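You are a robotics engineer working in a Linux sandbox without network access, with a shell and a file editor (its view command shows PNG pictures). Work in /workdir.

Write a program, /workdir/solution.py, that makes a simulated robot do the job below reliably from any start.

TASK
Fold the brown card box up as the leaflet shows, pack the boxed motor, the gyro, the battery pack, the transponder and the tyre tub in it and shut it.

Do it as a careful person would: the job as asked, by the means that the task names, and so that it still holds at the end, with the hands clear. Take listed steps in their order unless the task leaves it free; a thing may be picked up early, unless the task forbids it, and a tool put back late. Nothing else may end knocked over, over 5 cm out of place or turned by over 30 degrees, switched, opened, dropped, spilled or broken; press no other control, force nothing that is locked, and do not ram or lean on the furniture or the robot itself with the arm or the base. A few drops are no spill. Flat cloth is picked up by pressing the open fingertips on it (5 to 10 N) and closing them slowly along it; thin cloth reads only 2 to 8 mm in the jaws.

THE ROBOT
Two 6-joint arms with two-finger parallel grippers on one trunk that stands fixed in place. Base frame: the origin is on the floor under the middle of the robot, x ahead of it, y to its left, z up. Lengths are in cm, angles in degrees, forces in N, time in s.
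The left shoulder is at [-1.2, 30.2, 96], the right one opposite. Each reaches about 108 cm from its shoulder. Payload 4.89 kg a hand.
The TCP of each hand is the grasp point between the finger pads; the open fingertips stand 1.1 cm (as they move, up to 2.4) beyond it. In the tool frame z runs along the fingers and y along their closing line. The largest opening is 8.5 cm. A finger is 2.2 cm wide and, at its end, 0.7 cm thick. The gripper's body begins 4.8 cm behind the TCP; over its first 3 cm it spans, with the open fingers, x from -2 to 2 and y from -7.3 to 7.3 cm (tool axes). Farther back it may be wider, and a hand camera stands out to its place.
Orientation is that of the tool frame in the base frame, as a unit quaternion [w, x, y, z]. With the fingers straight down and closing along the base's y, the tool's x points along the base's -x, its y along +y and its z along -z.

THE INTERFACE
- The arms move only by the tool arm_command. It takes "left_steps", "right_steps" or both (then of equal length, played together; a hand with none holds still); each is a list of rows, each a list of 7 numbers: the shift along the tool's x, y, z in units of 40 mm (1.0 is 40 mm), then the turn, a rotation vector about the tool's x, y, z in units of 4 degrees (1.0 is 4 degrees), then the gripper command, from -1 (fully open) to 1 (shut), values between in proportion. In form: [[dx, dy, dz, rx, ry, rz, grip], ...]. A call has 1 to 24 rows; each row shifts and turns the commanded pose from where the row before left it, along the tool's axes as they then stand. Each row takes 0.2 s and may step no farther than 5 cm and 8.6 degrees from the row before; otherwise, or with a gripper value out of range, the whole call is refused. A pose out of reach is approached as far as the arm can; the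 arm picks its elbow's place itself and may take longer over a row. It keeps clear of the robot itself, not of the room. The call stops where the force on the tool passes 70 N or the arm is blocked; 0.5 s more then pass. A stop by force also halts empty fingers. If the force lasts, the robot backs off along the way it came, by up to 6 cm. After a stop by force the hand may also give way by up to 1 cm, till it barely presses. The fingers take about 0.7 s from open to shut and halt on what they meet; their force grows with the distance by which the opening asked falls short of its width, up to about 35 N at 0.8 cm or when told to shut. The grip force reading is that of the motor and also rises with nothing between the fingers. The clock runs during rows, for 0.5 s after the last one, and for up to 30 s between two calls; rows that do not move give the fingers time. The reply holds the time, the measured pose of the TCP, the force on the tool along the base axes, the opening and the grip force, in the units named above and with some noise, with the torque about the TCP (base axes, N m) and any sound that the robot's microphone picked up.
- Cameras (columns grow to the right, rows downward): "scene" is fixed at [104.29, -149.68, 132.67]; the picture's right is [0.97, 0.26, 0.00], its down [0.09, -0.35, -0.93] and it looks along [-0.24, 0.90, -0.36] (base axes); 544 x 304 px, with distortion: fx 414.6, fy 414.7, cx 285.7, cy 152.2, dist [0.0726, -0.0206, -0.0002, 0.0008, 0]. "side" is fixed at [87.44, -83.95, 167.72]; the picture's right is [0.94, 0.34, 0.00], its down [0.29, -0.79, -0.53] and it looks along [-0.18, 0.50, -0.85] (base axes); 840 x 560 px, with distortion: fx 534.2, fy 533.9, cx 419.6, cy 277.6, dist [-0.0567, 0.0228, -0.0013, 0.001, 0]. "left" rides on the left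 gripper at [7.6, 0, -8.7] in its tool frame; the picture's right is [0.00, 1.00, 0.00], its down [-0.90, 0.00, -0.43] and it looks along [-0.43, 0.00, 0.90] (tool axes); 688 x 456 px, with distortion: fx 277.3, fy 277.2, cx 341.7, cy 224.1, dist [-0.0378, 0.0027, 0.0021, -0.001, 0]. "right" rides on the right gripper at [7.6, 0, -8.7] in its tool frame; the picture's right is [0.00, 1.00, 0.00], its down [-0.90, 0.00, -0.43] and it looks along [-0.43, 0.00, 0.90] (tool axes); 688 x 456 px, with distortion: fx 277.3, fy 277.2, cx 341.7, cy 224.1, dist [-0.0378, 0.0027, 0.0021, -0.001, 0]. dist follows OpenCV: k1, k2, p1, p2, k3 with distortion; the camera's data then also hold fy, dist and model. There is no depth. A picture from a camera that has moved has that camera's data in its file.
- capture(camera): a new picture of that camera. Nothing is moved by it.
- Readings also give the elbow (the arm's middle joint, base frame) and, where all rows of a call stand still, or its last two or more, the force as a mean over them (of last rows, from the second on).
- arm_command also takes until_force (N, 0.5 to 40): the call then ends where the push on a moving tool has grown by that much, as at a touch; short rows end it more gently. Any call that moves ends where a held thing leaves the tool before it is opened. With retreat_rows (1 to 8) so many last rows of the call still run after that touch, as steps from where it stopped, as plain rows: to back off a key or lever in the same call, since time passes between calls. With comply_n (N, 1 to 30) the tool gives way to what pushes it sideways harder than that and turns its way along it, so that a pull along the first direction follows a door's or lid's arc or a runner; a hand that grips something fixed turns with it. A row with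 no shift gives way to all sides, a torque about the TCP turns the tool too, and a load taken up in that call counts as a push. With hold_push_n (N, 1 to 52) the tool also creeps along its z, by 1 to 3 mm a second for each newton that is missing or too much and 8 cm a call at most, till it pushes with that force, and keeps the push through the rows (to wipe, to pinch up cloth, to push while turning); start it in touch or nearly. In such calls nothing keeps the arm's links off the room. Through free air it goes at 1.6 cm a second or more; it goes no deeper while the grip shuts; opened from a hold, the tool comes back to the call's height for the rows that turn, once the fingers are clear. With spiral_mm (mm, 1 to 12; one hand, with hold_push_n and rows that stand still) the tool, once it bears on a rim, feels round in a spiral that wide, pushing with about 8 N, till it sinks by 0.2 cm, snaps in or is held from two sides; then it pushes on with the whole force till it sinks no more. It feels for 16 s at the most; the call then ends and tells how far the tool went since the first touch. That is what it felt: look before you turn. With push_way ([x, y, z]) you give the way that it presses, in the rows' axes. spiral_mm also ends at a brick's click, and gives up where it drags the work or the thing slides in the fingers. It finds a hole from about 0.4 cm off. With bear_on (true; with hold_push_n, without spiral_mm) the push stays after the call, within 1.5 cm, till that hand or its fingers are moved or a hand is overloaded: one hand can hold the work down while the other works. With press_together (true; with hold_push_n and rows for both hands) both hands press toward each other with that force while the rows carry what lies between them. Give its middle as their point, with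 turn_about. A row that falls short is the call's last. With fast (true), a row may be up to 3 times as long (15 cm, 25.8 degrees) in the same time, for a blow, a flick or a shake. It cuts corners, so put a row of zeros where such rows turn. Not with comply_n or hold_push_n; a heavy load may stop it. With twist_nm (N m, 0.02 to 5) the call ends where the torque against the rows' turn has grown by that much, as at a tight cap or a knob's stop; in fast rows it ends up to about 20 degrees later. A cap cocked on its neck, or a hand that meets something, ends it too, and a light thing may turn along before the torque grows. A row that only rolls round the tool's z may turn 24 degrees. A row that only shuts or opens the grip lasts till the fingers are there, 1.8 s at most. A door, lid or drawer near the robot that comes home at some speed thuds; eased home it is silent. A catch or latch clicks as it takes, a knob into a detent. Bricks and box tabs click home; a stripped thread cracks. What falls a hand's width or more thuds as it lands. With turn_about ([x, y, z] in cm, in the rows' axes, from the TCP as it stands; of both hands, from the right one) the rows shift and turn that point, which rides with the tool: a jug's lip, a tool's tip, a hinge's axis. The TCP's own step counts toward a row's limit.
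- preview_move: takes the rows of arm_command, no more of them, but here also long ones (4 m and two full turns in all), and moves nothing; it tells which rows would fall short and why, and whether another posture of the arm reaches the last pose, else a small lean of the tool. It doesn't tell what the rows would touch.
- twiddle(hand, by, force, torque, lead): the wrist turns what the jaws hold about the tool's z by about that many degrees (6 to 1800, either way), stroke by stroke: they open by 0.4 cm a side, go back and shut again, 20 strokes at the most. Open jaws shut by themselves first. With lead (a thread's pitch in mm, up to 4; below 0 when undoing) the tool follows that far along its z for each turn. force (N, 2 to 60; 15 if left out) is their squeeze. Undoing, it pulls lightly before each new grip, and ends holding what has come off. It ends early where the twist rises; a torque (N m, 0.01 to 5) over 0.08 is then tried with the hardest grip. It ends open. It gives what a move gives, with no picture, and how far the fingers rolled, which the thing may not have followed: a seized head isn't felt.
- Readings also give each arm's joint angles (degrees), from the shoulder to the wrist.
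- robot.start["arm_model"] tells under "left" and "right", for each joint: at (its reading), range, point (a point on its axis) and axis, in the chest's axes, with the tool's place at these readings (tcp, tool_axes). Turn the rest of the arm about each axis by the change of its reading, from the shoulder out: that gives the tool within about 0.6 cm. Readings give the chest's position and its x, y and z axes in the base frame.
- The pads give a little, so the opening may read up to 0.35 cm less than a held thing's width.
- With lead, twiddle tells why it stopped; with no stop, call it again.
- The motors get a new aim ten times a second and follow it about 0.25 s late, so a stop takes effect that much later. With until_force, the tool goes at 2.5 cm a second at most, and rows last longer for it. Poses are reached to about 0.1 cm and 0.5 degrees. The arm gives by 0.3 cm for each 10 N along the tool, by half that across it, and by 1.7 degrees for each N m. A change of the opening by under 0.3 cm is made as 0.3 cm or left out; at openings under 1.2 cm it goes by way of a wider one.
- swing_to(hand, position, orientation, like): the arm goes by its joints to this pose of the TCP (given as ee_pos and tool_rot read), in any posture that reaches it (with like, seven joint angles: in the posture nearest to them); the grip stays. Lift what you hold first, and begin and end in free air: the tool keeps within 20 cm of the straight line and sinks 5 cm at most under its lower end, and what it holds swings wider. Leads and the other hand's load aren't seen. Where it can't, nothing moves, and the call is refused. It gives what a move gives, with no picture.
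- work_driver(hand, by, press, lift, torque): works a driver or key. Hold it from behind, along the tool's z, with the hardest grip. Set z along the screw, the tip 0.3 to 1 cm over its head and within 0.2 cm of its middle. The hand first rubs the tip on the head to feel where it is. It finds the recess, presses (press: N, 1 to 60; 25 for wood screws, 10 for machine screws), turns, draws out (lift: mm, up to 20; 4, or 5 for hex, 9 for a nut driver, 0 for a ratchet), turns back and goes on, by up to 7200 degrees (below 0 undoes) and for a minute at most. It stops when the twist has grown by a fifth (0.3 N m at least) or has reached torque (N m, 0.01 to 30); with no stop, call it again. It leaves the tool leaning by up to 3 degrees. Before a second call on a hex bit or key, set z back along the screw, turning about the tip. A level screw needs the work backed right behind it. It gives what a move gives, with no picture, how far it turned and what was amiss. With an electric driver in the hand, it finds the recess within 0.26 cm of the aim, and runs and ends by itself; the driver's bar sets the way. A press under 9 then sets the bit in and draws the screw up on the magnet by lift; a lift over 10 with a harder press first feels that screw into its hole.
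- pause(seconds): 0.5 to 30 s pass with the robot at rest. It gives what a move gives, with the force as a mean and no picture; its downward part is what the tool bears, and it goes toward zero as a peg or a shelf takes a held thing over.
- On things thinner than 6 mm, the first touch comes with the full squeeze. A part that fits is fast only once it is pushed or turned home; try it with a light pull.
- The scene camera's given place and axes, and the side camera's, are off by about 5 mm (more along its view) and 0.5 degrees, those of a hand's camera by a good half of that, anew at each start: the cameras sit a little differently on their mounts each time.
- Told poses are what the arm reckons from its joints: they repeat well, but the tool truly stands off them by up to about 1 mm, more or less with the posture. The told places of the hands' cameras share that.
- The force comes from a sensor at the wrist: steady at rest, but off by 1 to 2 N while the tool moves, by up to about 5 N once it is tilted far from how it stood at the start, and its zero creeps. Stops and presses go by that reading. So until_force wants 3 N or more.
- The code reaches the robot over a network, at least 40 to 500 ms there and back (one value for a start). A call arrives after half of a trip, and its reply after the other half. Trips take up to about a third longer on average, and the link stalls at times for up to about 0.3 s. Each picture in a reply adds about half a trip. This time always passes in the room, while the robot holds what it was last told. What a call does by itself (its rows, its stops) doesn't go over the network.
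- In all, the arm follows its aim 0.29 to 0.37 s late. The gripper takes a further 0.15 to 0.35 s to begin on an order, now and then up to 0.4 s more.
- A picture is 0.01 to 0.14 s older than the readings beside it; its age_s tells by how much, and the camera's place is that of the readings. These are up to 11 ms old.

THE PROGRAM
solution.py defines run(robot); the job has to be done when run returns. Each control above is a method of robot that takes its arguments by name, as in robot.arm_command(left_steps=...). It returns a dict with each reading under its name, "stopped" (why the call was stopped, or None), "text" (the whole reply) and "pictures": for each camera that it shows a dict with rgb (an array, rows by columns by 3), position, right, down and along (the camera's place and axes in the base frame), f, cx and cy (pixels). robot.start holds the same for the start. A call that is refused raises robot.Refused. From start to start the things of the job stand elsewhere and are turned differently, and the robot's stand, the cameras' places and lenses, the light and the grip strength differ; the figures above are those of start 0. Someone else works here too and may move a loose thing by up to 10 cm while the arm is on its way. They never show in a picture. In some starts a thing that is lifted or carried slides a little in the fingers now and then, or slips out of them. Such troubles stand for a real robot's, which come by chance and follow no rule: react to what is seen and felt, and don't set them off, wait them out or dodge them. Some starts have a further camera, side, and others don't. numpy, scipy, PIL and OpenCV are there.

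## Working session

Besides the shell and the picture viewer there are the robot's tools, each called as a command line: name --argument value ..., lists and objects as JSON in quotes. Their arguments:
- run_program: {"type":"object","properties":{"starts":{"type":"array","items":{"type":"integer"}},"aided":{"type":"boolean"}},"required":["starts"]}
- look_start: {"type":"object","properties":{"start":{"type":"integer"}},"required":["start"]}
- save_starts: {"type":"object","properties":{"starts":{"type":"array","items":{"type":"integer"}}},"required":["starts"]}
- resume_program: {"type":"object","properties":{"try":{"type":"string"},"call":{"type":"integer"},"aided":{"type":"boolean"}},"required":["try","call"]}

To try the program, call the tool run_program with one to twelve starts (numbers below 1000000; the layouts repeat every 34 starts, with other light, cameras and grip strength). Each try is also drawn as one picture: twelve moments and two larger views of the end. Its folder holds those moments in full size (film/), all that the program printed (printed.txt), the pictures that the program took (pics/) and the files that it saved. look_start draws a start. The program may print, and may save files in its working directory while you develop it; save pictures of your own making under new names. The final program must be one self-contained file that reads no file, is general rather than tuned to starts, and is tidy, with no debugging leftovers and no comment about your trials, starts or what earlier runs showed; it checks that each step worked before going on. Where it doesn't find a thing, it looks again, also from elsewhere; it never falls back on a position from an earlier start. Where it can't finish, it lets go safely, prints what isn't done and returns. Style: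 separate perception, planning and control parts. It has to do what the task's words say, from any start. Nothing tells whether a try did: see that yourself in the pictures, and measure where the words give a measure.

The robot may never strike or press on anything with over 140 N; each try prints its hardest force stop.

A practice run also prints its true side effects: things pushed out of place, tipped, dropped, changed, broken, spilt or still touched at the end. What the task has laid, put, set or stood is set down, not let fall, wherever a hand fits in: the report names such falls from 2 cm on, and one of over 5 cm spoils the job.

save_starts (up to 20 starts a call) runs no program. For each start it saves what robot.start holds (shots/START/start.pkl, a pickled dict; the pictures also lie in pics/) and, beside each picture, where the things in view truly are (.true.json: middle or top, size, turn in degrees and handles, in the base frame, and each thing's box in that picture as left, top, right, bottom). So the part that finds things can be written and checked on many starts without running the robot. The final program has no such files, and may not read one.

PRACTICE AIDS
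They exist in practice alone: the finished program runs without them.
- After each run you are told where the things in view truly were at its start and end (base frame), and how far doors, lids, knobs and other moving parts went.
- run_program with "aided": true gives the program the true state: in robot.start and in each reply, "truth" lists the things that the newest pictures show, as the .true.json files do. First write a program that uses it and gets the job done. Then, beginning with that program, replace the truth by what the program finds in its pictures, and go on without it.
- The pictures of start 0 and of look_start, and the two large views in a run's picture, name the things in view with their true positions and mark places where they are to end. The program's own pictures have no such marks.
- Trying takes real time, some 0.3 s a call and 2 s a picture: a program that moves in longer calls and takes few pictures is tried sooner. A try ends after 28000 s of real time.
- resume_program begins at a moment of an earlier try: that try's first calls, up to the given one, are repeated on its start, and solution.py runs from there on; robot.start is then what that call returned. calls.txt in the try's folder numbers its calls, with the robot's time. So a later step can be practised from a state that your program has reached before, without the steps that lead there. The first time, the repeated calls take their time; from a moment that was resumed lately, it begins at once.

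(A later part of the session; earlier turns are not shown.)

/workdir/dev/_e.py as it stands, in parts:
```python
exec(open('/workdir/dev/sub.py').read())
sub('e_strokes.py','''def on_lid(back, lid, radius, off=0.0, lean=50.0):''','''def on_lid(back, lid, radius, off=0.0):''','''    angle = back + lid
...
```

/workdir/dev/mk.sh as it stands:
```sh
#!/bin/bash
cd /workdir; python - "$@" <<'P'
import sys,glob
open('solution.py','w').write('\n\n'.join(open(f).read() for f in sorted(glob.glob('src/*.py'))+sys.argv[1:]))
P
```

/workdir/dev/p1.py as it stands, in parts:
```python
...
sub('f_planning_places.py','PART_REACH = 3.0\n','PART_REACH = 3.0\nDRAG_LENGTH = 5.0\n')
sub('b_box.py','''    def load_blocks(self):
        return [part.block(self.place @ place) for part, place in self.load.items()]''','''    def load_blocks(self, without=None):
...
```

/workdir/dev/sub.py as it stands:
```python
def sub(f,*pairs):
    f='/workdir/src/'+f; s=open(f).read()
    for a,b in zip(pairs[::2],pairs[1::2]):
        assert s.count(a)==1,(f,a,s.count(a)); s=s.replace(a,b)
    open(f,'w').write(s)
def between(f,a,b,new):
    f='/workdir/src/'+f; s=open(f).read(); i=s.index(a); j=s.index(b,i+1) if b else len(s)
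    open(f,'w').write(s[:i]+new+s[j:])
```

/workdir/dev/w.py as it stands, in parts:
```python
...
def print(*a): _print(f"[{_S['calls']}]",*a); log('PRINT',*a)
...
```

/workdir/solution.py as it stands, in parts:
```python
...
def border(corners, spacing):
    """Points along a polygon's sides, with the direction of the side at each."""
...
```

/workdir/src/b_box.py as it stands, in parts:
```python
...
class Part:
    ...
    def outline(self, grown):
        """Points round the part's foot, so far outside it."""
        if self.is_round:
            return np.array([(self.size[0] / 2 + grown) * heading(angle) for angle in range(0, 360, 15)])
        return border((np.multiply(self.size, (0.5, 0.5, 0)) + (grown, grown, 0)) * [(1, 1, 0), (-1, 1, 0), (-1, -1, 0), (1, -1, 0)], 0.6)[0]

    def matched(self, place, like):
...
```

```bash
cd /workdir/dev; python - <<'P'
exec(open('/workdir/dev/sub.py').read())
sub('b_box.py', """        return border((np.multiply(self.size, (0.5, 0.5, 0)) + (grown, grown, 0)) * [(1, 1, 0), (-1, 1, 0), (-1, -1, 0), (1, -1, 0)], 0.6)[0]
""", """        corner = np.multiply(self.size, 0.5) + grown
        return border(corner * [(1, 1, 0), (-1, 1, 0), (-1, -1, 0), (1, -1, 0)], 0.6)[0]
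""")
P
./mk.sh; cd ..; python -c "import solution; print('ok')"; awk 'length>125' solution.py | wc -l; awk 'length>120' solution.py | wc -l; cat dev/w.py
```

```text
ok
27
55
import json as _json, time as _time, traceback as _tb
np.set_printoptions(precision=2, suppress=True, linewidth=200)
_L=open('log.txt','a'); _S={'calls':0,'truth':{},'job':None,'clock':0}
def log(*a): _L.write(f"[{_S['calls']} {_S['clock']:.0f}s] "+' '.join(map(str,a))+'\n'); _L.flush()
_print=print
def print(*a): _print(f"[{_S['calls']}]",*a); log('PRINT',*a)
def _angles(): return {t['name'].replace('brown card box ',''):round(t['now']) for t in _S.get('now',[]) if 'now' in t}
def _boxerr(box):
    b=_S['truth'].get('brown card box')
    if not b or box is None: return ''
    return f"boxerr {carry(np.linalg.inv(box.place),b['centre'])[:2]} {wrapped(b['yaw']-bearing(box.place[:3,0])):.1f}"
def _rel(job,p):
    M=np.linalg.inv(job.room.table)@p; return f"({M[0,3]:.1f},{M[1,3]:.1f},{bearing(M[:3,0]):.0f})"
def _wrap(owner,name,before=None,after=None):
    f=getattr(owner,name) if not isinstance(owner,dict) else owner[name]
    def g(*a,**k):
        if before: log(name,before(*a,**k))
        t=_time.process_time()
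        try: r=f(*a,**k)
        except Trouble as e: log(name,'TROUBLE',e); raise
        if after: log(name,'->',after(r,*a,**k),f'cpu{_time.process_time()-t:.0f}')
        return r
    if isinstance(owner,dict): owner[name]=g
    else: setattr(owner,name,g)
def _parterr(part,place):
    t=_S['truth'].get(part.name)
    return f"{part.name} err {np.array(t['centre'][:2])-place[:2,3]} {wrapped(t['yaw']-bearing(place[:3,0]),180):.0f}" if t else part.name
_G=globals()
_wrap(Job,'survey',None,lambda r,j,*a,**k:_boxerr(j.box)+' at '+_rel(j,j.box.place)+' '+'; '.join(_parterr(p,q) for p,q in j.loose.items()))
_wrap(Job,'check_place',None,lambda r,j,h,*a,**k:h+' '+_boxerr(j.box))
_wrap(Job,'check_fold',None,lambda r,j,*a,**k:_boxerr(j.box))
_wrap(Job,'slide',lambda j,s,*a:s.hand+' from '+_rel(j,j.box.place),lambda r,j,s,*a:_rel(j,j.box.place)+_boxerr(j.box))
_wrap(Job,'settle_in',None,lambda r,j:_boxerr(j.box))
_wrap(Job,'take_up',lambda j,s:'======== '+s.title,lambda r,j,s:f"{r.hand} rolled {r.rolled} hold {r.hold.place[:3,3]} lean {np.degrees(np.arccos(min(1,-r.hold.place[2,2]))):.0f}")
_wrap(Job,'carry_out',lambda j,t,*a,**k:f"======== {t.part.name} {t.hand} lean {np.degrees(np.arccos(min(1,-t.grasp.place[2,2]))):.0f} h{t.height} {_rel(j,t.start)} > {_rel(j,t.goal)} {k}",lambda r,j,t,*a,**k:_parterr(t.part,t.goal))
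_wrap(_G,'fold_state',None,lambda r,p,room,box,name,*a,**k:f"{ {k:round(v) for k,v in r.items()} } n{len(p)} truth { {k:v for k,v in _angles().items() if v} }")
_wrap(Hands,'pinch_home',None,lambda r,*a:r)
_wrap(_G,'plan_place',None,lambda r,room,box,steps,*a:f"{len(steps)} steps "+(_rel(_S['job'],r[0]) if r else 'none'))
_wrap(_G,'calibrate',None,lambda r,p,room,box,mo:f"n{len(p)} {r[1]} "+_boxerr(r[0])+str({c:(M[:3,3],turn_between(np.eye(4),M)) for c,M in mo.items()}))
_wrap(_G,'find_part',None,lambda r,pics,room,box,part,*a:(pics[-1].camera if pics else 'no')+' '+(_parterr(part,r) if r is not None else part.name+' none'))
_wrap(Hands,'lift_edge',None,lambda r,s,h,c,place,*a:f"felt {(np.linalg.inv(place)@r[0])[:2,3]} {r[1]}")
_wrap(Hands,'meet_edge',None,lambda r,s,h,e,o,*a:f"z{s.arms.place(h)[2,3]-74:.2f} out {r:.2f} F {(s.arms.force(h)-a[1])@o:.1f} {(s.arms.force(h)-a[1])[2]:.1f} over {-s.room.inside(e.place[:3,3]+OPEN/2*o):.1f}")
_wrap(Arms,'press',None,lambda r,s,h,way,force,unl,*a,**k:f"{h} {r} want {force} got {-np.dot(s.force(h)-unl,way):.1f}")
_wrap(Arms,'grip',None,lambda r,s,h,w,*a,**k:f"{h} {w:.1f} got {s.width(h)}")
_cf=Job.check_fold
def _cf2(s,step,o):
    try: _cf(s,step,o)
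    finally:
        if step is SHUTTING:
            un=[]
            for k in range(1):
                for p in s.view(carry(s.box.place,(0,0,4)),30,unlike=un): un.append(s.arms.place(p.camera))
            log('extra views',_angles())
Job.check_fold=_cf2
_init=Job.__init__
def _ji(s,robot): _S['job']=s; _init(s,robot)
Job.__init__=_ji
_run=run
def _spy(robot):
    for nm in('arm_command','capture'):
        def f(_o=getattr(robot,nm),_n=nm,**k):
            r=_o(**k); _S['calls']+=1; _S['clock']=r.get('clock',_S['clock'])
            if _n=='capture':
                _S['now']=r.get('truth') or []
                for t in _S['now']: _S['truth'][t['name']]=t
                open('truth.jsonl','a').write(_json.dumps([_S['calls'],_S['now']])+'\n')
            else:
                fs={h:np.round(r[h+'_force'],0) for h in HANDS if k.get(h+'_steps')}
                if r['stopped']: log('STOP',r['stopped'][:150],fs)
                elif any(np.linalg.norm(v)>45 for v in fs.values()): log('FORCE',fs)
                for l in r['text'].split('\n'):
                    if not re.match(r'(left|right)[_ ](ee_pos|tool_rot|mean|force|torque|width|grasp|joint|elbow)|chest|clock|hardest|stops so|truth',l) and len(l)>3 and not r['stopped']: log('TXT',l[:170],*([r[h+'_joint angles'] for h in HANDS] if 'short' in l else []))
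            return r
        setattr(robot,nm,f)
def run(robot):
    _spy(robot)
    try: _run(robot)
    except Exception: log(_tb.format_exc()); raise
    log('END cpu',_time.process_time())
_wrap(Hands,'feel_level',None,lambda r,*a:f"{r}"[:6])
_wrap(Job,'draw_near',lambda j,p:f"======== {p.name} {_rel(j,j.loose[p])}",lambda r,j,p:f"{r} {_rel(j,j.place_of(p))} "+_parterr(p,j.place_of(p)))
```

run_program --starts '[217,218,219,220,221,222,223,224,225,226]'

```text
start 217: the program ran to its end; ended at 1406 s after 510 calls; force stops 0; side effects: none; picture: runs/086_start217/film.png
truly, at the start (base frame, cm): brown card box middle [76.0, -33.3, 74.1], turned 54.0 degrees; boxed motor middle [97.2, -45.2, 75.2], turned -145.0 degrees; brown card box inside top [75.8, -33.2, 74.3], turned 54.0 degrees; gyro middle [112.3, -44.5, 75.0], turned -150.0 degrees; battery pack middle [87.1, -55.5, 75.2], turned 71.0 degrees; transponder middle [50.0, -8.1, 75.0], turned -97.0 degrees; tyre tub middle [62.4, 9.8, 75.1], turned 113.0 degrees; brown card box left lid wing middle [53.5, -30.7, 74.1], turned to 0.0 degrees (shut 90.0, open 0.0); brown card box left back ear middle [60.8, -37.4, 74.1], turned to 0.0 degrees (shut 90.0, open 0.0); brown card box right lid wing middle [66.5, -12.7, 74.1], turned to 0.0 degrees (shut 90.0, open 0.0); brown card box lid flap middle [52.9, -16.6, 74.1], turned to 0.0 degrees (shut 90.0, open 0.0); brown card box left side middle [68.8, -43.2, 74.1], turned to 0.0 degrees (shut 90.0, open 0.0); brown card box lid middle [60.2, -21.9, 74.1], turned to 0.0 degrees (shut 90.0, open 0.0); brown card box right back ear middle [75.1, -17.6, 74.1], turned to 0.0 degrees (shut 90.0, open 0.0); brown card box back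 wall middle [67.9, -27.4, 74.1], turned to -0.0 degrees (shut 90.0, open 0.0); card box leaflet middle [89.8, -9.1, 88.5], turned -45.0 degrees
truly, at the end (base frame, cm): brown card box middle [66.7, -25.9, 74.1], turned 50.0 degrees; boxed motor middle [66.7, -20.6, 75.5], turned 140.0 degrees; brown card box inside top [66.6, -25.8, 74.3], turned 50.0 degrees; gyro middle [67.8, -28.5, 75.3], turned 139.0 degrees; battery pack middle [71.1, -24.5, 75.5], turned 139.0 degrees; transponder middle [63.2, -24.7, 75.3], turned -40.0 degrees; tyre tub middle [62.6, -30.2, 75.4], turned 106.0 degrees; brown card box left lid wing middle [60.6, -32.4, 77.1], turned to 97.1 degrees (shut 90.0, open 0.0); brown card box left side middle [60.4, -33.3, 76.7], turned to 89.6 degrees (shut 90.0, open 0.0); brown card box left back ear middle [56.9, -26.5, 76.7], turned to 89.5 degrees (shut 90.0, open 0.0); brown card box left front ear middle [67.7, -35.6, 76.7], turned to 89.6 degrees (shut 90.0, open 0.0); brown card box lid middle [66.2, -25.4, 79.0], turned to 94.4 degrees (shut 90.0, open 0.0); brown card box wall top middle [72.1, -30.5, 79.3], turned to 87.2 degrees (shut 90.0, open 0.0); brown card box back wall middle [61.0, -21.0, 76.7], turned to 87.7 degrees (shut 90.0, open 0.0); brown card box lid flap middle [71.5, -30.0, 76.6], turned to 83.9 degrees (shut 90.0, open 0.0); brown card box inner wall middle [71.9, -30.3, 76.8], turned to 93.3 degrees (shut 90.0, open 0.0)
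truly, parts that move: brown card box left lid wing turns from 90 (shut) to 0 (open) degrees: 0 at the start, -0.3 to 169.4 on the way, 97.1 at the end; brown card box left back ear turns from 90 (shut) to 0 (open) degrees: 0 at the start, -34 to 164.1 on the way, 89.5 at the end; brown card box right lid wing turns from 90 (shut) to 0 (open) degrees: 0 at the start, 0 to 168.1 on the way, 96.4 at the end; brown card box lid flap turns from 90 (shut) to 0 (open) degrees: 0 at the start, 0 to 94.2 on the way, 83.9 at the end; brown card box left side turns from 90 (shut) to 0 (open) degrees: 0 at the start, -0.1 to 146.4 on the way, 89.6 at the end; brown card box lid turns from 90 (shut) to 0 (open) degrees: 0 at the start, -0.6 to 94.4 on the way, 94.4 at the end; brown card box right back ear turns from 90 (shut) to 0 (open) degrees: 0 at the start, -31.6 to 163.3 on the way, 89.5 at the end; brown card box back wall turns from 90 (shut) to 0 (open) degrees: -0 at the start, -0.2 to 90.6 on the way, 87.7 at the end
The box is folded, packed and shut.

start 218: the program ran to its end; ended at 1440 s after 505 calls; force stops 0; side effects: none; picture: runs/086_start218/film.png
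truly, at the start (base frame, cm): brown card box middle [77.4, -32.9, 74.1], turned 35.0 degrees; boxed motor middle [90.0, -57.1, 75.2], turned 110.0 degrees; brown card box inside top [77.3, -32.8, 74.3], turned 35.0 degrees; gyro middle [96.9, -48.7, 75.0], turned -167.0 degrees; battery pack middle [101.4, -41.6, 75.2], turned -79.0 degrees; transponder middle [48.2, -12.8, 75.0], turned -36.0 degrees; tyre tub middle [45.4, -4.2, 75.1], turned -106.0 degrees; brown card box lid flap middle [61.0, -9.7, 74.1], turned to 0.0 degrees (shut 90.0, open 0.0); brown card box lid middle [66.2, -17.1, 74.1], turned to 0.0 degrees (shut 90.0, open 0.0); brown card box left lid wing middle [57.0, -23.2, 74.1], turned to 0.0 degrees (shut 90.0, open 0.0); brown card box left front ear middle [73.2, -48.1, 74.1], turned to -0.0 degrees (shut 90.0, open 0.0); brown card box right lid wing middle [75.1, -10.4, 74.1], turned to 0.0 degrees (shut 90.0, open 0.0); brown card box left side middle [67.5, -40.0, 74.1], turned to 0.0 degrees (shut 90.0, open 0.0); brown card box left back ear middle [61.7, -31.9, 74.1], turned to 0.0 degrees (shut 90.0, open 0.0); brown card box back wall middle [71.7, -24.8, 74.1], turned to -0.0 degrees (shut 90.0, open 0.0); card box leaflet middle [89.8, -9.1, 88.5], turned -45.0 degrees
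truly, at the end (base frame, cm): brown card box middle [70.6, -29.2, 74.1], turned 45.0 degrees; boxed motor middle [75.2, -27.9, 75.5], turned 134.0 degrees; brown card box inside top [70.5, -29.0, 74.3], turned 45.0 degrees; gyro middle [70.8, -23.7, 75.3], turned 135.0 degrees; battery pack middle [67.2, -27.4, 75.5], turned -45.0 degrees; transponder middle [71.4, -31.7, 75.3], turned -45.0 degrees; tyre tub middle [65.9, -32.9, 75.4], turned -108.0 degrees; brown card box right lid wing middle [76.7, -22.5, 77.1], turned to 96.0 degrees (shut 90.0, open 0.0); brown card box right side middle [77.5, -22.4, 76.7], turned to 90.1 degrees (shut 90.0, open 0.0); brown card box lid middle [70.2, -28.7, 79.0], turned to 94.1 degrees (shut 90.0, open 0.0); brown card box right back ear middle [70.5, -19.3, 76.7], turned to 89.5 degrees (shut 90.0, open 0.0); card box leaflet middle [89.8, -9.1, 88.5], turned -45.0 degrees; brown card box right front ear middle [80.4, -29.5, 76.7], turned to 89.6 degrees (shut 90.0, open 0.0); brown card box wall top middle [75.6, -34.2, 79.3], turned to 89.0 degrees (shut 90.0, open 0.0); brown card box back wall middle [65.4, -23.8, 76.7], turned to 87.8 degrees (shut 90.0, open 0.0); brown card box lid flap middle [75.1, -33.7, 76.7], turned to 84.9 degrees (shut 90.0, open 0.0)
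truly, parts that move: brown card box lid flap turns from 90 (shut) to 0 (open) degrees: 0 at the start, 0 to 94.9 on the way, 84.9 at the end; brown card box lid turns from 90 (shut) to 0 (open) degrees: 0 at the start, -0.6 to 94.1 on the way, 94.1 at the end; brown card box left lid wing turns from 90 (shut) to 0 (open) degrees: 0 at the start, 0 to 167 on the way, 95.7 at the end; brown card box left front ear turns from 90 (shut) to 0 (open) degrees: -0 at the start, -43.8 to 165.7 on the way, 89.6 at the end; brown card box right lid wing turns from 90 (shut) to 0 (open) degrees: 0 at the start, 0 to 167.5 on the way, 96 at the end; brown card box left side turns from 90 (shut) to 0 (open) degrees: 0 at the start, -0.1 to 148.5 on the way, 89.6 at the end; brown card box left back ear turns from 90 (shut) to 0 (open) degrees: 0 at the start, -43.8 to 163.3 on the way, 89.5 at the end; brown card box back wall turns from 90 (shut) to 0 (open) degrees: -0 at the start, -0.2 to 90.6 on the way, 87.8 at the end
The box is folded, packed and shut.

start 219: the program ran to its end; ended at 1350 s after 475 calls; force stops 0; side effects: none; picture: runs/086_start219/film.png
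truly, at the start (base frame, cm): brown card box middle [79.6, -30.3, 74.1], turned 47.0 degrees; boxed motor middle [89.3, -54.9, 75.2], turned 86.0 degrees; brown card box inside top [79.5, -30.1, 74.3], turned 47.0 degrees; gyro middle [102.9, -42.0, 75.0], turned 24.0 degrees; battery pack middle [97.4, -48.8, 75.2], turned 156.0 degrees; transponder middle [40.3, 4.0, 75.0], turned 22.0 degrees; tyre tub middle [47.7, -8.1, 75.1], turned -107.0 degrees; brown card box left lid wing middle [57.6, -24.9, 74.1], turned to 0.0 degrees (shut 90.0, open 0.0); brown card box lid flap middle [58.9, -10.8, 74.1], turned to 0.0 degrees (shut 90.0, open 0.0); brown card box left back ear middle [64.0, -32.4, 74.1], turned to 0.0 degrees (shut 90.0, open 0.0); brown card box right lid wing middle [72.8, -8.6, 74.1], turned to 0.0 degrees (shut 90.0, open 0.0); brown card box left side middle [71.3, -39.2, 74.1], turned to 0.0 degrees (shut 90.0, open 0.0); brown card box lid middle [65.4, -17.0, 74.1], turned to 0.0 degrees (shut 90.0, open 0.0); card box leaflet middle [88.2, -8.3, 88.5], turned -44.0 degrees; brown card box back wall middle [72.3, -23.4, 74.1], turned to -0.0 degrees (shut 90.0, open 0.0); brown card box left front ear middle [78.6, -46.0, 74.1], turned to -0.0 degrees (shut 90.0, open 0.0)
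truly, at the end (base frame, cm): brown card box middle [68.1, -29.7, 74.1], turned 48.0 degrees; boxed motor middle [68.1, -24.1, 75.5], turned 137.0 degrees; brown card box inside top [68.0, -29.6, 74.3], turned 48.0 degrees; gyro middle [64.7, -28.1, 75.3], turned -42.0 degrees; battery pack middle [72.6, -28.0, 75.5], turned 138.0 degrees; transponder middle [69.2, -32.0, 75.3], turned -42.0 degrees; tyre tub middle [63.7, -33.6, 75.4], turned -113.0 degrees; brown card box left back ear middle [58.3, -30.0, 76.7], turned to 89.5 degrees (shut 90.0, open 0.0); brown card box left lid wing middle [61.7, -36.1, 77.2], turned to 95.7 degrees (shut 90.0, open 0.0); brown card box left side middle [61.6, -36.9, 76.7], turned to 89.8 degrees (shut 90.0, open 0.0); brown card box back wall middle [62.5, -24.7, 76.7], turned to 87.6 degrees (shut 90.0, open 0.0); brown card box lid middle [67.6, -29.3, 79.1], turned to 93.2 degrees (shut 90.0, open 0.0); brown card box left front ear middle [68.8, -39.5, 76.7], turned to 89.6 degrees (shut 90.0, open 0.0); brown card box wall top middle [73.3, -34.5, 79.3], turned to 87.5 degrees (shut 90.0, open 0.0); brown card box right back ear middle [67.4, -19.9, 76.7], turned to 89.5 degrees (shut 90.0, open 0.0); brown card box right lid wing middle [73.9, -22.8, 77.2], turned to 95.5 degrees (shut 90.0, open 0.0)
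truly, parts that move: brown card box left lid wing turns from 90 (shut) to 0 (open) degrees: 0 at the start, 0 to 166.5 on the way, 95.7 at the end; brown card box lid flap turns from 90 (shut) to 0 (open) degrees: 0 at the start, 0 to 94.9 on the way, 85.9 at the end; brown card box left back ear turns from 90 (shut) to 0 (open) degrees: 0 at the start, -43.4 to 164.4 on the way, 89.5 at the end; brown card box right lid wing turns from 90 (shut) to 0 (open) degrees: 0 at the start, 0 to 165.6 on the way, 95.5 at the end; brown card box left side turns from 90 (shut) to 0 (open) degrees: 0 at the start, 0 to 148.2 on the way, 89.8 at the end; brown card box lid turns from 90 (shut) to 0 (open) degrees: 0 at the start, -0.6 to 93.2 on the way, 93.2 at the end; brown card box back wall turns from 90 (shut) to 0 (open) degrees: -0 at the start, -0.1 to 90.6 on the way, 87.6 at the end; brown card box left front ear turns from 90 (shut) to 0 (open) degrees: -0 at the start, -43.4 to 165.8 on the way, 89.6 at the end
The box is folded, packed and shut.

start 220: the program ran to its end; ended at 1588 s after 545 calls; force stops 1, the hardest at 70 N; side effects: none; picture: runs/086_start220/film.png
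truly, at the start (base frame, cm): brown card box middle [82.7, -24.1, 74.1], turned 36.0 degrees; boxed motor middle [99.9, -53.2, 75.2], turned 111.0 degrees; brown card box inside top [82.6, -24.0, 74.3], turned 36.0 degrees; gyro middle [104.4, -31.2, 75.0], turned 28.0 degrees; battery pack middle [96.3, -45.4, 75.2], turned -73.0 degrees; transponder middle [47.9, 0.0, 75.0], turned -21.0 degrees; tyre tub middle [63.1, 6.5, 75.1], turned 158.0 degrees; brown card box lid flap middle [65.9, -1.2, 74.1], turned to 0.0 degrees (shut 90.0, open 0.0); brown card box lid middle [71.2, -8.4, 74.1], turned to 0.0 degrees (shut 90.0, open 0.0); brown card box left lid wing middle [62.1, -14.8, 74.1], turned to 0.0 degrees (shut 90.0, open 0.0); brown card box left front ear middle [78.8, -39.4, 74.1], turned to -0.0 degrees (shut 90.0, open 0.0); brown card box left side middle [72.9, -31.3, 74.1], turned to 0.0 degrees (shut 90.0, open 0.0); brown card box right lid wing middle [80.0, -1.6, 74.1], turned to 0.0 degrees (shut 90.0, open 0.0); brown card box left back ear middle [67.0, -23.3, 74.1], turned to 0.0 degrees (shut 90.0, open 0.0); brown card box back wall middle [76.8, -16.1, 74.1], turned to -0.0 degrees (shut 90.0, open 0.0)
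truly, at the end (base frame, cm): brown card box middle [75.9, -24.7, 74.1], turned 34.0 degrees; boxed motor middle [76.3, -27.3, 75.5], turned 124.0 degrees; brown card box inside top [75.8, -24.6, 74.3], turned 34.0 degrees; gyro middle [80.4, -24.1, 75.3], turned -56.0 degrees; battery pack middle [77.2, -19.5, 75.5], turned -55.0 degrees; transponder middle [72.9, -22.5, 75.3], turned -56.0 degrees; tyre tub middle [70.6, -27.5, 75.4], turned 156.0 degrees; brown card box right back ear middle [77.5, -15.1, 76.7], turned to 89.5 degrees (shut 90.0, open 0.0); brown card box right lid wing middle [83.1, -19.3, 77.0], turned to 95.3 degrees (shut 90.0, open 0.0); brown card box lid middle [75.5, -24.2, 79.0], turned to 94.6 degrees (shut 90.0, open 0.0); brown card box right side middle [83.9, -19.3, 76.7], turned to 90.1 degrees (shut 90.0, open 0.0); brown card box back wall middle [71.7, -18.5, 76.7], turned to 87.7 degrees (shut 90.0, open 0.0); brown card box wall top middle [79.9, -30.6, 79.3], turned to 88.2 degrees (shut 90.0, open 0.0); card box leaflet middle [96.9, -2.1, 88.5], turned -45.0 degrees; brown card box right front ear middle [85.5, -26.8, 76.7], turned to 89.6 degrees (shut 90.0, open 0.0); brown card box left back ear middle [66.3, -22.7, 76.7], turned to 89.5 degrees (shut 90.0, open 0.0)
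truly, parts that move: brown card box lid flap turns from 90 (shut) to 0 (open) degrees: 0 at the start, 0 to 93.8 on the way, 83.6 at the end; brown card box lid turns from 90 (shut) to 0 (open) degrees: 0 at the start, -0.6 to 94.6 on the way, 94.6 at the end; brown card box left lid wing turns from 90 (shut) to 0 (open) degrees: 0 at the start, 0 to 165.6 on the way, 95.2 at the end; brown card box left front ear turns from 90 (shut) to 0 (open) degrees: -0 at the start, -33.9 to 165.3 on the way, 89.6 at the end; brown card box left side turns from 90 (shut) to 0 (open) degrees: 0 at the start, 0 to 145.8 on the way, 89.6 at the end; brown card box right lid wing turns from 90 (shut) to 0 (open) degrees: 0 at the start, 0 to 166.1 on the way, 95.3 at the end; brown card box left back ear turns from 90 (shut) to 0 (open) degrees: 0 at the start, -33.8 to 164.5 on the way, 89.5 at the end; brown card box back wall turns from 90 (shut) to 0 (open) degrees: -0 at the start, -0.2 to 90.6 on the way, 87.7 at the end
Mishap: the card has not stayed as it should on trying to fold the right side up.
Mishap: the card has not stayed as it should on trying to fold the left wing up.
The box is folded, packed and shut.

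start 221: the program ran to its end; ended at 1366 s after 513 calls; force stops 1, the hardest at 70 N; side effects: none; picture: runs/086_start221/film.png
truly, at the start (base frame, cm): brown card box middle [75.2, -32.9, 74.1], turned 33.0 degrees; boxed motor middle [99.2, -54.2, 75.2], turned 11.0 degrees; brown card box inside top [75.1, -32.8, 74.3], turned 33.0 degrees; gyro middle [93.6, -51.1, 75.0], turned -140.0 degrees; battery pack middle [102.3, -41.0, 75.2], turned 4.0 degrees; transponder middle [49.2, -0.2, 75.0], turned 107.0 degrees; tyre tub middle [45.7, -11.0, 75.1], turned 73.0 degrees; brown card box lid flap middle [59.8, -9.0, 74.1], turned to 0.0 degrees (shut 90.0, open 0.0); brown card box left back ear middle [59.6, -31.2, 74.1], turned to 0.0 degrees (shut 90.0, open 0.0); brown card box left side middle [64.9, -39.6, 74.1], turned to 0.0 degrees (shut 90.0, open 0.0); brown card box right lid wing middle [73.9, -10.3, 74.1], turned to 0.0 degrees (shut 90.0, open 0.0); brown card box left lid wing middle [55.2, -22.4, 74.1], turned to 0.0 degrees (shut 90.0, open 0.0); card box leaflet middle [89.8, -9.1, 88.5], turned -45.0 degrees; brown card box lid middle [64.7, -16.6, 74.1], turned to 0.0 degrees (shut 90.0, open 0.0); brown card box left front ear middle [70.4, -48.0, 74.1], turned to -0.0 degrees (shut 90.0, open 0.0); brown card box back wall middle [69.8, -24.5, 74.1], turned to -0.0 degrees (shut 90.0, open 0.0)
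truly, at the end (base frame, cm): brown card box middle [67.7, -26.6, 74.1], turned 42.0 degrees; boxed motor middle [68.0, -28.6, 75.5], turned -49.0 degrees; brown card box inside top [67.6, -26.5, 74.3], turned 42.0 degrees; gyro middle [67.9, -20.6, 75.3], turned 132.0 degrees; battery pack middle [71.9, -25.0, 75.5], turned -48.0 degrees; transponder middle [64.1, -24.4, 75.3], turned 132.0 degrees; tyre tub middle [62.5, -29.6, 75.4], turned 67.0 degrees; brown card box right back ear middle [68.0, -16.8, 76.7], turned to 89.7 degrees (shut 90.0, open 0.0); brown card box right lid wing middle [74.1, -20.3, 77.0], turned to 96.0 degrees (shut 90.0, open 0.0); brown card box back wall middle [62.7, -21.1, 76.7], turned to 87.8 degrees (shut 90.0, open 0.0); brown card box right side middle [74.9, -20.1, 76.7], turned to 89.7 degrees (shut 90.0, open 0.0); brown card box lid middle [67.3, -26.1, 79.0], turned to 94.6 degrees (shut 90.0, open 0.0); card box leaflet middle [89.8, -9.1, 88.5], turned -45.0 degrees; brown card box left back ear middle [57.9, -25.9, 76.7], turned to 89.5 degrees (shut 90.0, open 0.0); brown card box right front ear middle [77.5, -27.4, 76.7], turned to 89.6 degrees (shut 90.0, open 0.0); brown card box wall top middle [72.5, -31.9, 79.3], turned to 89.1 degrees (shut 90.0, open 0.0)
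truly, parts that move: brown card box lid flap turns from 90 (shut) to 0 (open) degrees: 0 at the start, 0 to 95 on the way, 83.8 at the end; brown card box left back ear turns from 90 (shut) to 0 (open) degrees: 0 at the start, -40.2 to 164.6 on the way, 89.5 at the end; brown card box left side turns from 90 (shut) to 0 (open) degrees: 0 at the start, -0.1 to 147.2 on the way, 89.6 at the end; brown card box right lid wing turns from 90 (shut) to 0 (open) degrees: 0 at the start, 0 to 168 on the way, 96 at the end; brown card box left lid wing turns from 90 (shut) to 0 (open) degrees: 0 at the start, 0 to 169.1 on the way, 96.4 at the end; brown card box lid turns from 90 (shut) to 0 (open) degrees: 0 at the start, -0.6 to 94.6 on the way, 94.6 at the end; brown card box left front ear turns from 90 (shut) to 0 (open) degrees: -0 at the start, -40.3 to 166.6 on the way, 89.6 at the end; brown card box back wall turns from 90 (shut) to 0 (open) degrees: -0 at the start, -0.1 to 90.6 on the way, 87.8 at the end
Mishap: the fingers met something beside the gyro.
The box is folded, packed and shut.

start 222: the program ran to its end; ended at 1436 s after 518 calls; force stops 0; side effects: none; picture: runs/086_start222/film.png
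truly, at the start (base frame, cm): brown card box middle [74.6, -30.8, 74.1], turned 62.0 degrees; boxed motor middle [100.8, -51.9, 75.2], turned -164.0 degrees; brown card box inside top [74.4, -30.7, 74.3], turned 62.0 degrees; gyro middle [91.8, -59.4, 75.0], turned 176.0 degrees; battery pack middle [83.4, -53.2, 75.2], turned 149.0 degrees; transponder middle [63.0, -0.2, 75.0], turned -23.0 degrees; tyre tub middle [55.2, 5.7, 75.1], turned -63.0 degrees; brown card box right lid wing middle [62.4, -11.7, 74.1], turned to 0.0 degrees (shut 90.0, open 0.0); brown card box left back ear middle [60.1, -36.9, 74.1], turned to 0.0 degrees (shut 90.0, open 0.0); brown card box left lid wing middle [51.9, -31.3, 74.1], turned to 0.0 degrees (shut 90.0, open 0.0); brown card box lid flap middle [49.5, -17.4, 74.1], turned to 0.0 degrees (shut 90.0, open 0.0); brown card box left side middle [68.8, -41.6, 74.1], turned to 0.0 degrees (shut 90.0, open 0.0); brown card box right back ear middle [71.5, -15.3, 74.1], turned to 0.0 degrees (shut 90.0, open 0.0); brown card box lid middle [57.4, -21.7, 74.1], turned to -0.0 degrees (shut 90.0, open 0.0); card box leaflet middle [88.9, -8.6, 88.5], turned -44.0 degrees; brown card box left front ear middle [77.7, -46.2, 74.1], turned to -0.0 degrees (shut 90.0, open 0.0)
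truly, at the end (base frame, cm): brown card box middle [66.9, -25.8, 74.1], turned 46.0 degrees; boxed motor middle [67.8, -28.3, 75.5], turned 136.0 degrees; brown card box inside top [66.8, -25.7, 74.3], turned 46.0 degrees; gyro middle [63.6, -24.3, 75.3], turned 136.0 degrees; battery pack middle [67.5, -20.5, 75.5], turned 136.0 degrees; transponder middle [72.0, -24.9, 75.3], turned -44.0 degrees; tyre tub middle [62.6, -29.7, 75.4], turned -85.0 degrees; brown card box left lid wing middle [60.4, -32.0, 77.1], turned to 96.2 degrees (shut 90.0, open 0.0); brown card box left side middle [60.2, -32.8, 76.7], turned to 89.6 degrees (shut 90.0, open 0.0); brown card box left front ear middle [67.4, -35.6, 76.7], turned to 89.6 degrees (shut 90.0, open 0.0); brown card box left back ear middle [57.1, -25.8, 76.7], turned to 89.5 degrees (shut 90.0, open 0.0); brown card box lid middle [66.4, -25.3, 79.0], turned to 94.3 degrees (shut 90.0, open 0.0); brown card box wall top middle [72.0, -30.8, 79.3], turned to 88.2 degrees (shut 90.0, open 0.0); brown card box lid flap middle [71.5, -30.2, 76.6], turned to 84.4 degrees (shut 90.0, open 0.0); brown card box inner wall middle [71.8, -30.5, 76.8], turned to 91.8 degrees (shut 90.0, open 0.0); brown card box front wall middle [72.3, -31.0, 76.7], turned to 89.5 degrees (shut 90.0, open 0.0)
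truly, parts that move: brown card box right lid wing turns from 90 (shut) to 0 (open) degrees: 0 at the start, 0 to 168.3 on the way, 96.4 at the end; brown card box left back ear turns from 90 (shut) to 0 (open) degrees: 0 at the start, -41.1 to 163.7 on the way, 89.5 at the end; brown card box left lid wing turns from 90 (shut) to 0 (open) degrees: 0 at the start, -0.1 to 167.5 on the way, 96.2 at the end; brown card box lid flap turns from 90 (shut) to 0 (open) degrees: 0 at the start, 0 to 94.8 on the way, 84.4 at the end; brown card box left side turns from 90 (shut) to 0 (open) degrees: 0 at the start, -0.1 to 147.5 on the way, 89.6 at the end; brown card box right back ear turns from 90 (shut) to 0 (open) degrees: 0 at the start, -27.7 to 164.5 on the way, 89.5 at the end; brown card box lid turns from 90 (shut) to 0 (open) degrees: -0 at the start, -0.6 to 94.3 on the way, 94.3 at the end; brown card box left front ear turns from 90 (shut) to 0 (open) degrees: -0 at the start, -41.2 to 165.9 on the way, 89.6 at the end
Mishap: the fingers did not close on the transponder.
The box is folded, packed and shut.

start 223: the program ran to its end; ended at 1453 s after 485 calls; force stops 0; side effects: none; picture: runs/086_start223/film.png
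truly, at the start (base frame, cm): brown card box middle [75.8, -30.0, 74.1], turned 61.0 degrees; boxed motor middle [102.7, -35.4, 75.2], turned 176.0 degrees; brown card box inside top [75.7, -30.0, 74.3], turned 61.0 degrees; gyro middle [96.8, -44.0, 75.0], turned -163.0 degrees; battery pack middle [93.1, -62.6, 75.2], turned 104.0 degrees; transponder middle [55.4, -4.1, 75.0], turned 96.0 degrees; tyre tub middle [46.4, -11.8, 75.1], turned -28.0 degrees; brown card box left back ear middle [61.2, -35.9, 74.1], turned to 0.0 degrees (shut 90.0, open 0.0); brown card box left side middle [69.9, -40.7, 74.1], turned to 0.0 degrees (shut 90.0, open 0.0); brown card box left lid wing middle [53.1, -30.2, 74.1], turned to 0.0 degrees (shut 90.0, open 0.0); brown card box right lid wing middle [63.9, -10.7, 74.1], turned to 0.0 degrees (shut 90.0, open 0.0); brown card box left front ear middle [78.7, -45.5, 74.1], turned to -0.0 degrees (shut 90.0, open 0.0); brown card box lid flap middle [50.9, -16.3, 74.1], turned to 0.0 degrees (shut 90.0, open 0.0); brown card box back wall middle [67.1, -25.2, 74.1], turned to -0.0 degrees (shut 90.0, open 0.0); brown card box lid middle [58.8, -20.6, 74.1], turned to 0.0 degrees (shut 90.0, open 0.0); brown card box right back ear middle [73.0, -14.6, 74.1], turned to 0.0 degrees (shut 90.0, open 0.0)
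truly, at the end (base frame, cm): brown card box middle [70.2, -28.6, 74.1], turned 51.0 degrees; boxed motor middle [74.7, -26.8, 75.5], turned 141.0 degrees; brown card box inside top [70.0, -28.5, 74.3], turned 51.0 degrees; gyro middle [70.2, -23.0, 75.3], turned 141.0 degrees; battery pack middle [71.5, -31.1, 75.5], turned 141.0 degrees; transponder middle [67.0, -27.4, 75.3], turned 141.0 degrees; tyre tub middle [66.0, -33.0, 75.4], turned -26.0 degrees; brown card box left lid wing middle [64.2, -35.3, 77.1], turned to 96.2 degrees (shut 90.0, open 0.0); brown card box left side middle [64.1, -36.1, 76.7], turned to 89.5 degrees (shut 90.0, open 0.0); brown card box left back ear middle [60.4, -29.5, 76.7], turned to 89.8 degrees (shut 90.0, open 0.0); brown card box left front ear middle [71.4, -38.3, 76.7], turned to 89.6 degrees (shut 90.0, open 0.0); brown card box lid middle [69.6, -28.2, 79.1], turned to 93.7 degrees (shut 90.0, open 0.0); brown card box wall top middle [75.7, -33.1, 79.3], turned to 87.4 degrees (shut 90.0, open 0.0); brown card box back wall middle [64.3, -23.9, 76.7], turned to 87.7 degrees (shut 90.0, open 0.0); brown card box lid flap middle [75.1, -32.6, 76.8], turned to 84.8 degrees (shut 90.0, open 0.0); brown card box inner wall middle [75.4, -32.9, 76.8], turned to 93.0 degrees (shut 90.0, open 0.0)
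truly, parts that move: brown card box left back ear turns from 90 (shut) to 0 (open) degrees: 0 at the start, -35.4 to 162.6 on the way, 89.8 at the end; brown card box left side turns from 90 (shut) to 0 (open) degrees: 0 at the start, -0.1 to 146.8 on the way, 89.5 at the end; brown card box left lid wing turns from 90 (shut) to 0 (open) degrees: 0 at the start, 0 to 167.2 on the way, 96.2 at the end; brown card box right lid wing turns from 90 (shut) to 0 (open) degrees: 0 at the start, 0 to 168.2 on the way, 96.5 at the end; brown card box left front ear turns from 90 (shut) to 0 (open) degrees: -0 at the start, -35.4 to 164.3 on the way, 89.6 at the end; brown card box lid flap turns from 90 (shut) to 0 (open) degrees: 0 at the start, 0 to 94.3 on the way, 84.8 at the end; brown card box back wall turns from 90 (shut) to 0 (open) degrees: -0 at the start, -0.2 to 90.6 on the way, 87.7 at the end; brown card box lid turns from 90 (shut) to 0 (open) degrees: 0 at the start, -0.6 to 93.7 on the way, 93.7 at the end
The box is folded, packed and shut.

start 224: the program ran to its end; ended at 1387 s after 524 calls; force stops 0; side effects: none; picture: runs/086_start224/film.png
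truly, at the start (base frame, cm): brown card box middle [74.8, -27.6, 74.1], turned -135.0 degrees; boxed motor middle [111.5, -31.9, 75.2], turned 161.0 degrees; brown card box inside top [74.9, -27.7, 74.3], turned -135.0 degrees; gyro middle [103.0, -57.4, 75.0], turned -35.0 degrees; battery pack middle [111.4, -44.3, 75.2], turned 177.0 degrees; transponder middle [44.2, -3.4, 75.0], turned 112.0 degrees; tyre tub middle [55.9, -12.4, 75.1], turned -160.0 degrees; brown card box right front ear middle [59.1, -29.3, 74.1], turned to -0.0 degrees (shut 90.0, open 0.0); brown card box right side middle [66.2, -36.3, 74.1], turned to 0.0 degrees (shut 90.0, open 0.0); brown card box left front ear middle [76.2, -11.9, 74.1], turned to -0.0 degrees (shut 90.0, open 0.0); card box leaflet middle [89.7, -11.2, 88.5], turned -40.0 degrees; brown card box inner wall middle [63.6, -16.6, 74.1], turned to -0.0 degrees (shut 90.0, open 0.0); brown card box wall top middle [65.6, -18.6, 74.1], turned to -0.0 degrees (shut 90.0, open 0.0); brown card box right back ear middle [73.3, -43.2, 74.1], turned to 0.0 degrees (shut 90.0, open 0.0); brown card box front wall middle [67.7, -20.6, 74.1], turned to -0.0 degrees (shut 90.0, open 0.0); brown card box left side middle [83.4, -18.9, 74.1], turned to 0.0 degrees (shut 90.0, open 0.0)
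truly, at the end (base frame, cm): brown card box middle [55.2, -17.4, 74.1], turned -135.0 degrees; boxed motor middle [58.1, -19.2, 75.5], turned 135.0 degrees; brown card box inside top [55.3, -17.5, 74.3], turned -135.0 degrees; gyro middle [50.6, -18.7, 75.3], turned -45.0 degrees; battery pack middle [54.8, -14.7, 75.5], turned -45.0 degrees; transponder middle [54.3, -22.5, 75.3], turned 135.0 degrees; tyre tub middle [59.4, -13.6, 75.4], turned -148.0 degrees; brown card box left lid wing middle [61.9, -11.3, 77.0], turned to 95.9 degrees (shut 90.0, open 0.0); brown card box left side middle [62.0, -10.6, 76.7], turned to 90.2 degrees (shut 90.0, open 0.0); brown card box lid middle [55.7, -17.9, 79.0], turned to 94.7 degrees (shut 90.0, open 0.0); brown card box wall top middle [50.2, -12.4, 79.3], turned to 87.4 degrees (shut 90.0, open 0.0); brown card box left front ear middle [54.9, -7.6, 76.7], turned to 89.6 degrees (shut 90.0, open 0.0); brown card box left back ear middle [65.0, -17.6, 76.7], turned to 89.5 degrees (shut 90.0, open 0.0); brown card box inner wall middle [50.4, -12.6, 76.8], turned to 92.5 degrees (shut 90.0, open 0.0); brown card box lid flap middle [50.8, -12.9, 76.6], turned to 84.2 degrees (shut 90.0, open 0.0); brown card box front wall middle [49.9, -12.1, 76.7], turned to 89.5 degrees (shut 90.0, open 0.0)
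truly, parts that move: brown card box right front ear turns from 90 (shut) to 0 (open) degrees: -0 at the start, -41.3 to 162.3 on the way, 89.6 at the end; brown card box right side turns from 90 (shut) to 0 (open) degrees: 0 at the start, 0 to 147.4 on the way, 90.3 at the end; brown card box left front ear turns from 90 (shut) to 0 (open) degrees: -0 at the start, -37.8 to 163.3 on the way, 89.6 at the end; brown card box inner wall turns from 90 (shut) to 0 (open) degrees: -0 at the start, -0 to 109.1 on the way, 92.5 at the end; brown card box wall top turns from 90 (shut) to 0 (open) degrees: -0 at the start, -0 to 144.2 on the way, 87.4 at the end; brown card box right back ear turns from 90 (shut) to 0 (open) degrees: 0 at the start, -41.3 to 166.7 on the way, 89.5 at the end; brown card box front wall turns from 90 (shut) to 0 (open) degrees: -0 at the start, -0.2 to 90.5 on the way, 89.5 at the end; brown card box left side turns from 90 (shut) to 0 (open) degrees: 0 at the start, 0 to 146.9 on the way, 90.2 at the end
The box is folded, packed and shut.

start 225: the program ran to its end; ended at 1599 s after 597 calls; force stops 0; side effects: none; picture: runs/086_start225/film.png
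truly, at the start (base frame, cm): brown card box middle [78.7, -31.0, 74.1], turned 39.0 degrees; boxed motor middle [109.5, -53.1, 75.2], turned -94.0 degrees; brown card box inside top [78.6, -30.8, 74.3], turned 39.0 degrees; gyro middle [101.1, -43.5, 75.0], turned -53.0 degrees; battery pack middle [97.0, -57.8, 75.2], turned 138.0 degrees; transponder middle [49.8, -7.0, 75.0], turned -167.0 degrees; tyre tub middle [65.8, 8.7, 75.1], turned -111.0 degrees; brown card box lid flap middle [60.8, -8.9, 74.1], turned to 0.0 degrees (shut 90.0, open 0.0); brown card box lid middle [66.4, -15.9, 74.1], turned to 0.0 degrees (shut 90.0, open 0.0); brown card box right lid wing middle [74.9, -8.6, 74.1], turned to 0.0 degrees (shut 90.0, open 0.0); brown card box left back ear middle [63.0, -31.0, 74.1], turned to 0.0 degrees (shut 90.0, open 0.0); brown card box left side middle [69.2, -38.7, 74.1], turned to 0.0 degrees (shut 90.0, open 0.0); brown card box left lid wing middle [57.6, -22.7, 74.1], turned to 0.0 degrees (shut 90.0, open 0.0); card box leaflet middle [89.8, -9.1, 88.5], turned -45.0 degrees; brown card box left front ear middle [75.6, -46.4, 74.1], turned to -0.0 degrees (shut 90.0, open 0.0); brown card box back wall middle [72.4, -23.2, 74.1], turned to -0.0 degrees (shut 90.0, open 0.0)
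truly, at the end (base frame, cm): brown card box middle [71.0, -29.9, 74.1], turned 44.0 degrees; boxed motor middle [72.0, -32.7, 75.5], turned -46.0 degrees; brown card box inside top [70.9, -29.8, 74.3], turned 44.0 degrees; gyro middle [75.8, -29.0, 75.3], turned -47.0 degrees; battery pack middle [71.9, -24.6, 75.5], turned 133.0 degrees; transponder middle [67.9, -28.3, 75.3], turned 134.0 degrees; tyre tub middle [66.5, -33.7, 75.4], turned -118.0 degrees; brown card box right back ear middle [71.1, -20.1, 76.7], turned to 89.5 degrees (shut 90.0, open 0.0); brown card box right lid wing middle [77.2, -23.4, 77.1], turned to 96.3 degrees (shut 90.0, open 0.0); brown card box right side middle [78.0, -23.3, 76.7], turned to 89.6 degrees (shut 90.0, open 0.0); card box leaflet middle [89.8, -9.1, 88.5], turned -45.0 degrees; brown card box back wall middle [65.8, -24.5, 76.7], turned to 87.7 degrees (shut 90.0, open 0.0); brown card box lid middle [70.5, -29.4, 79.0], turned to 94.4 degrees (shut 90.0, open 0.0); brown card box left back ear middle [61.2, -29.5, 76.7], turned to 89.5 degrees (shut 90.0, open 0.0); brown card box right front ear middle [80.8, -30.4, 76.7], turned to 89.6 degrees (shut 90.0, open 0.0); brown card box wall top middle [75.9, -35.1, 79.3], turned to 88.6 degrees (shut 90.0, open 0.0)
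truly, parts that move: brown card box lid flap turns from 90 (shut) to 0 (open) degrees: 0 at the start, 0 to 94.2 on the way, 84.4 at the end; brown card box lid turns from 90 (shut) to 0 (open) degrees: 0 at the start, -0.5 to 94.4 on the way, 94.4 at the end; brown card box right lid wing turns from 90 (shut) to 0 (open) degrees: 0 at the start, 0 to 169.3 on the way, 96.3 at the end; brown card box left back ear turns from 90 (shut) to 0 (open) degrees: 0 at the start, -46.8 to 164.3 on the way, 89.5 at the end; brown card box left side turns from 90 (shut) to 0 (open) degrees: 0 at the start, -0.1 to 149.4 on the way, 89.7 at the end; brown card box left lid wing turns from 90 (shut) to 0 (open) degrees: 0 at the start, -0.1 to 165.9 on the way, 95.7 at the end; brown card box left front ear turns from 90 (shut) to 0 (open) degrees: -0 at the start, -46.8 to 163.9 on the way, 89.6 at the end; brown card box back wall turns from 90 (shut) to 0 (open) degrees: -0 at the start, -0.2 to 90.6 on the way, 87.7 at the end
Mishap: the card has not stayed as it should on trying to fold the left wing up.
Mishap: the card has not stayed as it should on trying to fold the left wing up.
The box is folded, packed and shut.

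start 226: the program ran to its end; ended at 1729 s after 564 calls; force stops 0; side effects: none; picture: runs/086_start226/film.png
truly, at the start (base frame, cm): brown card box middle [73.9, -28.6, 74.1], turned 45.0 degrees; boxed motor middle [109.0, -40.3, 75.2], turned -117.0 degrees; brown card box inside top [73.8, -28.4, 74.3], turned 45.0 degrees; gyro middle [92.8, -47.9, 75.0], turned -28.0 degrees; battery pack middle [98.4, -43.9, 75.2], turned -67.0 degrees; transponder middle [44.8, 0.9, 75.0], turned 13.0 degrees; tyre tub middle [68.0, 5.6, 75.1], turned -26.0 degrees; brown card box lid flap middle [53.8, -8.5, 74.1], turned to 0.0 degrees (shut 90.0, open 0.0); brown card box right lid wing middle [67.8, -6.8, 74.1], turned to 0.0 degrees (shut 90.0, open 0.0); brown card box lid middle [60.2, -14.9, 74.1], turned to 0.0 degrees (shut 90.0, open 0.0); brown card box left side middle [65.3, -37.2, 74.1], turned to 0.0 degrees (shut 90.0, open 0.0); brown card box left back ear middle [58.3, -30.2, 74.1], turned to 0.0 degrees (shut 90.0, open 0.0); brown card box left front ear middle [72.4, -44.3, 74.1], turned to -0.0 degrees (shut 90.0, open 0.0); brown card box left lid wing middle [52.1, -22.5, 74.1], turned to 0.0 degrees (shut 90.0, open 0.0); brown card box right back ear middle [75.5, -12.9, 74.1], turned to 0.0 degrees (shut 90.0, open 0.0); brown card box back wall middle [66.9, -21.5, 74.1], turned to -0.0 degrees (shut 90.0, open 0.0)
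truly, at the end (base frame, cm): brown card box middle [70.4, -28.0, 74.1], turned 43.0 degrees; boxed motor middle [67.6, -26.5, 75.5], turned 133.0 degrees; brown card box inside top [70.3, -27.9, 74.3], turned 43.0 degrees; gyro middle [71.3, -22.9, 75.3], turned -48.0 degrees; battery pack middle [75.2, -27.1, 75.5], turned -47.0 degrees; transponder middle [71.4, -30.8, 75.3], turned -47.0 degrees; tyre tub middle [66.0, -31.9, 75.4], turned -83.0 degrees; brown card box right lid wing middle [76.7, -21.6, 77.1], turned to 96.4 degrees (shut 90.0, open 0.0); brown card box right side middle [77.5, -21.4, 76.7], turned to 89.6 degrees (shut 90.0, open 0.0); brown card box lid middle [69.9, -27.5, 79.0], turned to 94.3 degrees (shut 90.0, open 0.0); card box leaflet middle [89.9, -8.8, 88.5], turned -45.0 degrees; brown card box right back ear middle [70.6, -18.2, 76.7], turned to 89.8 degrees (shut 90.0, open 0.0); brown card box right front ear middle [80.2, -28.6, 76.7], turned to 89.6 degrees (shut 90.0, open 0.0); brown card box wall top middle [75.3, -33.2, 79.3], turned to 88.5 degrees (shut 90.0, open 0.0); brown card box back wall middle [65.3, -22.5, 76.7], turned to 87.9 degrees (shut 90.0, open 0.0); brown card box lid flap middle [74.7, -32.6, 76.6], turned to 84.1 degrees (shut 90.0, open 0.0)
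truly, parts that move: brown card box lid flap turns from 90 (shut) to 0 (open) degrees: 0 at the start, 0 to 94.6 on the way, 84.1 at the end; brown card box right lid wing turns from 90 (shut) to 0 (open) degrees: 0 at the start, 0 to 168.1 on the way, 96.4 at the end; brown card box lid turns from 90 (shut) to 0 (open) degrees: 0 at the start, -0.6 to 94.3 on the way, 94.3 at the end; brown card box left side turns from 90 (shut) to 0 (open) degrees: 0 at the start, -0.1 to 148.5 on the way, 89.6 at the end; brown card box left back ear turns from 90 (shut) to 0 (open) degrees: 0 at the start, -44.1 to 165.4 on the way, 89.5 at the end; brown card box left front ear turns from 90 (shut) to 0 (open) degrees: -0 at the start, -44.2 to 165.7 on the way, 89.6 at the end; brown card box left lid wing turns from 90 (shut) to 0 (open) degrees: 0 at the start, 0 to 166.2 on the way, 95.8 at the end; brown card box right back ear turns from 90 (shut) to 0 (open) degrees: 0 at the start, -32.9 to 163.5 on the way, 89.8 at the end
Mishap: the card has not stayed as it should on trying to fold the left wing up.
Mishap: the card has not stayed as it should on trying to fold the left wing up.
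The box is folded, packed and shut.
```

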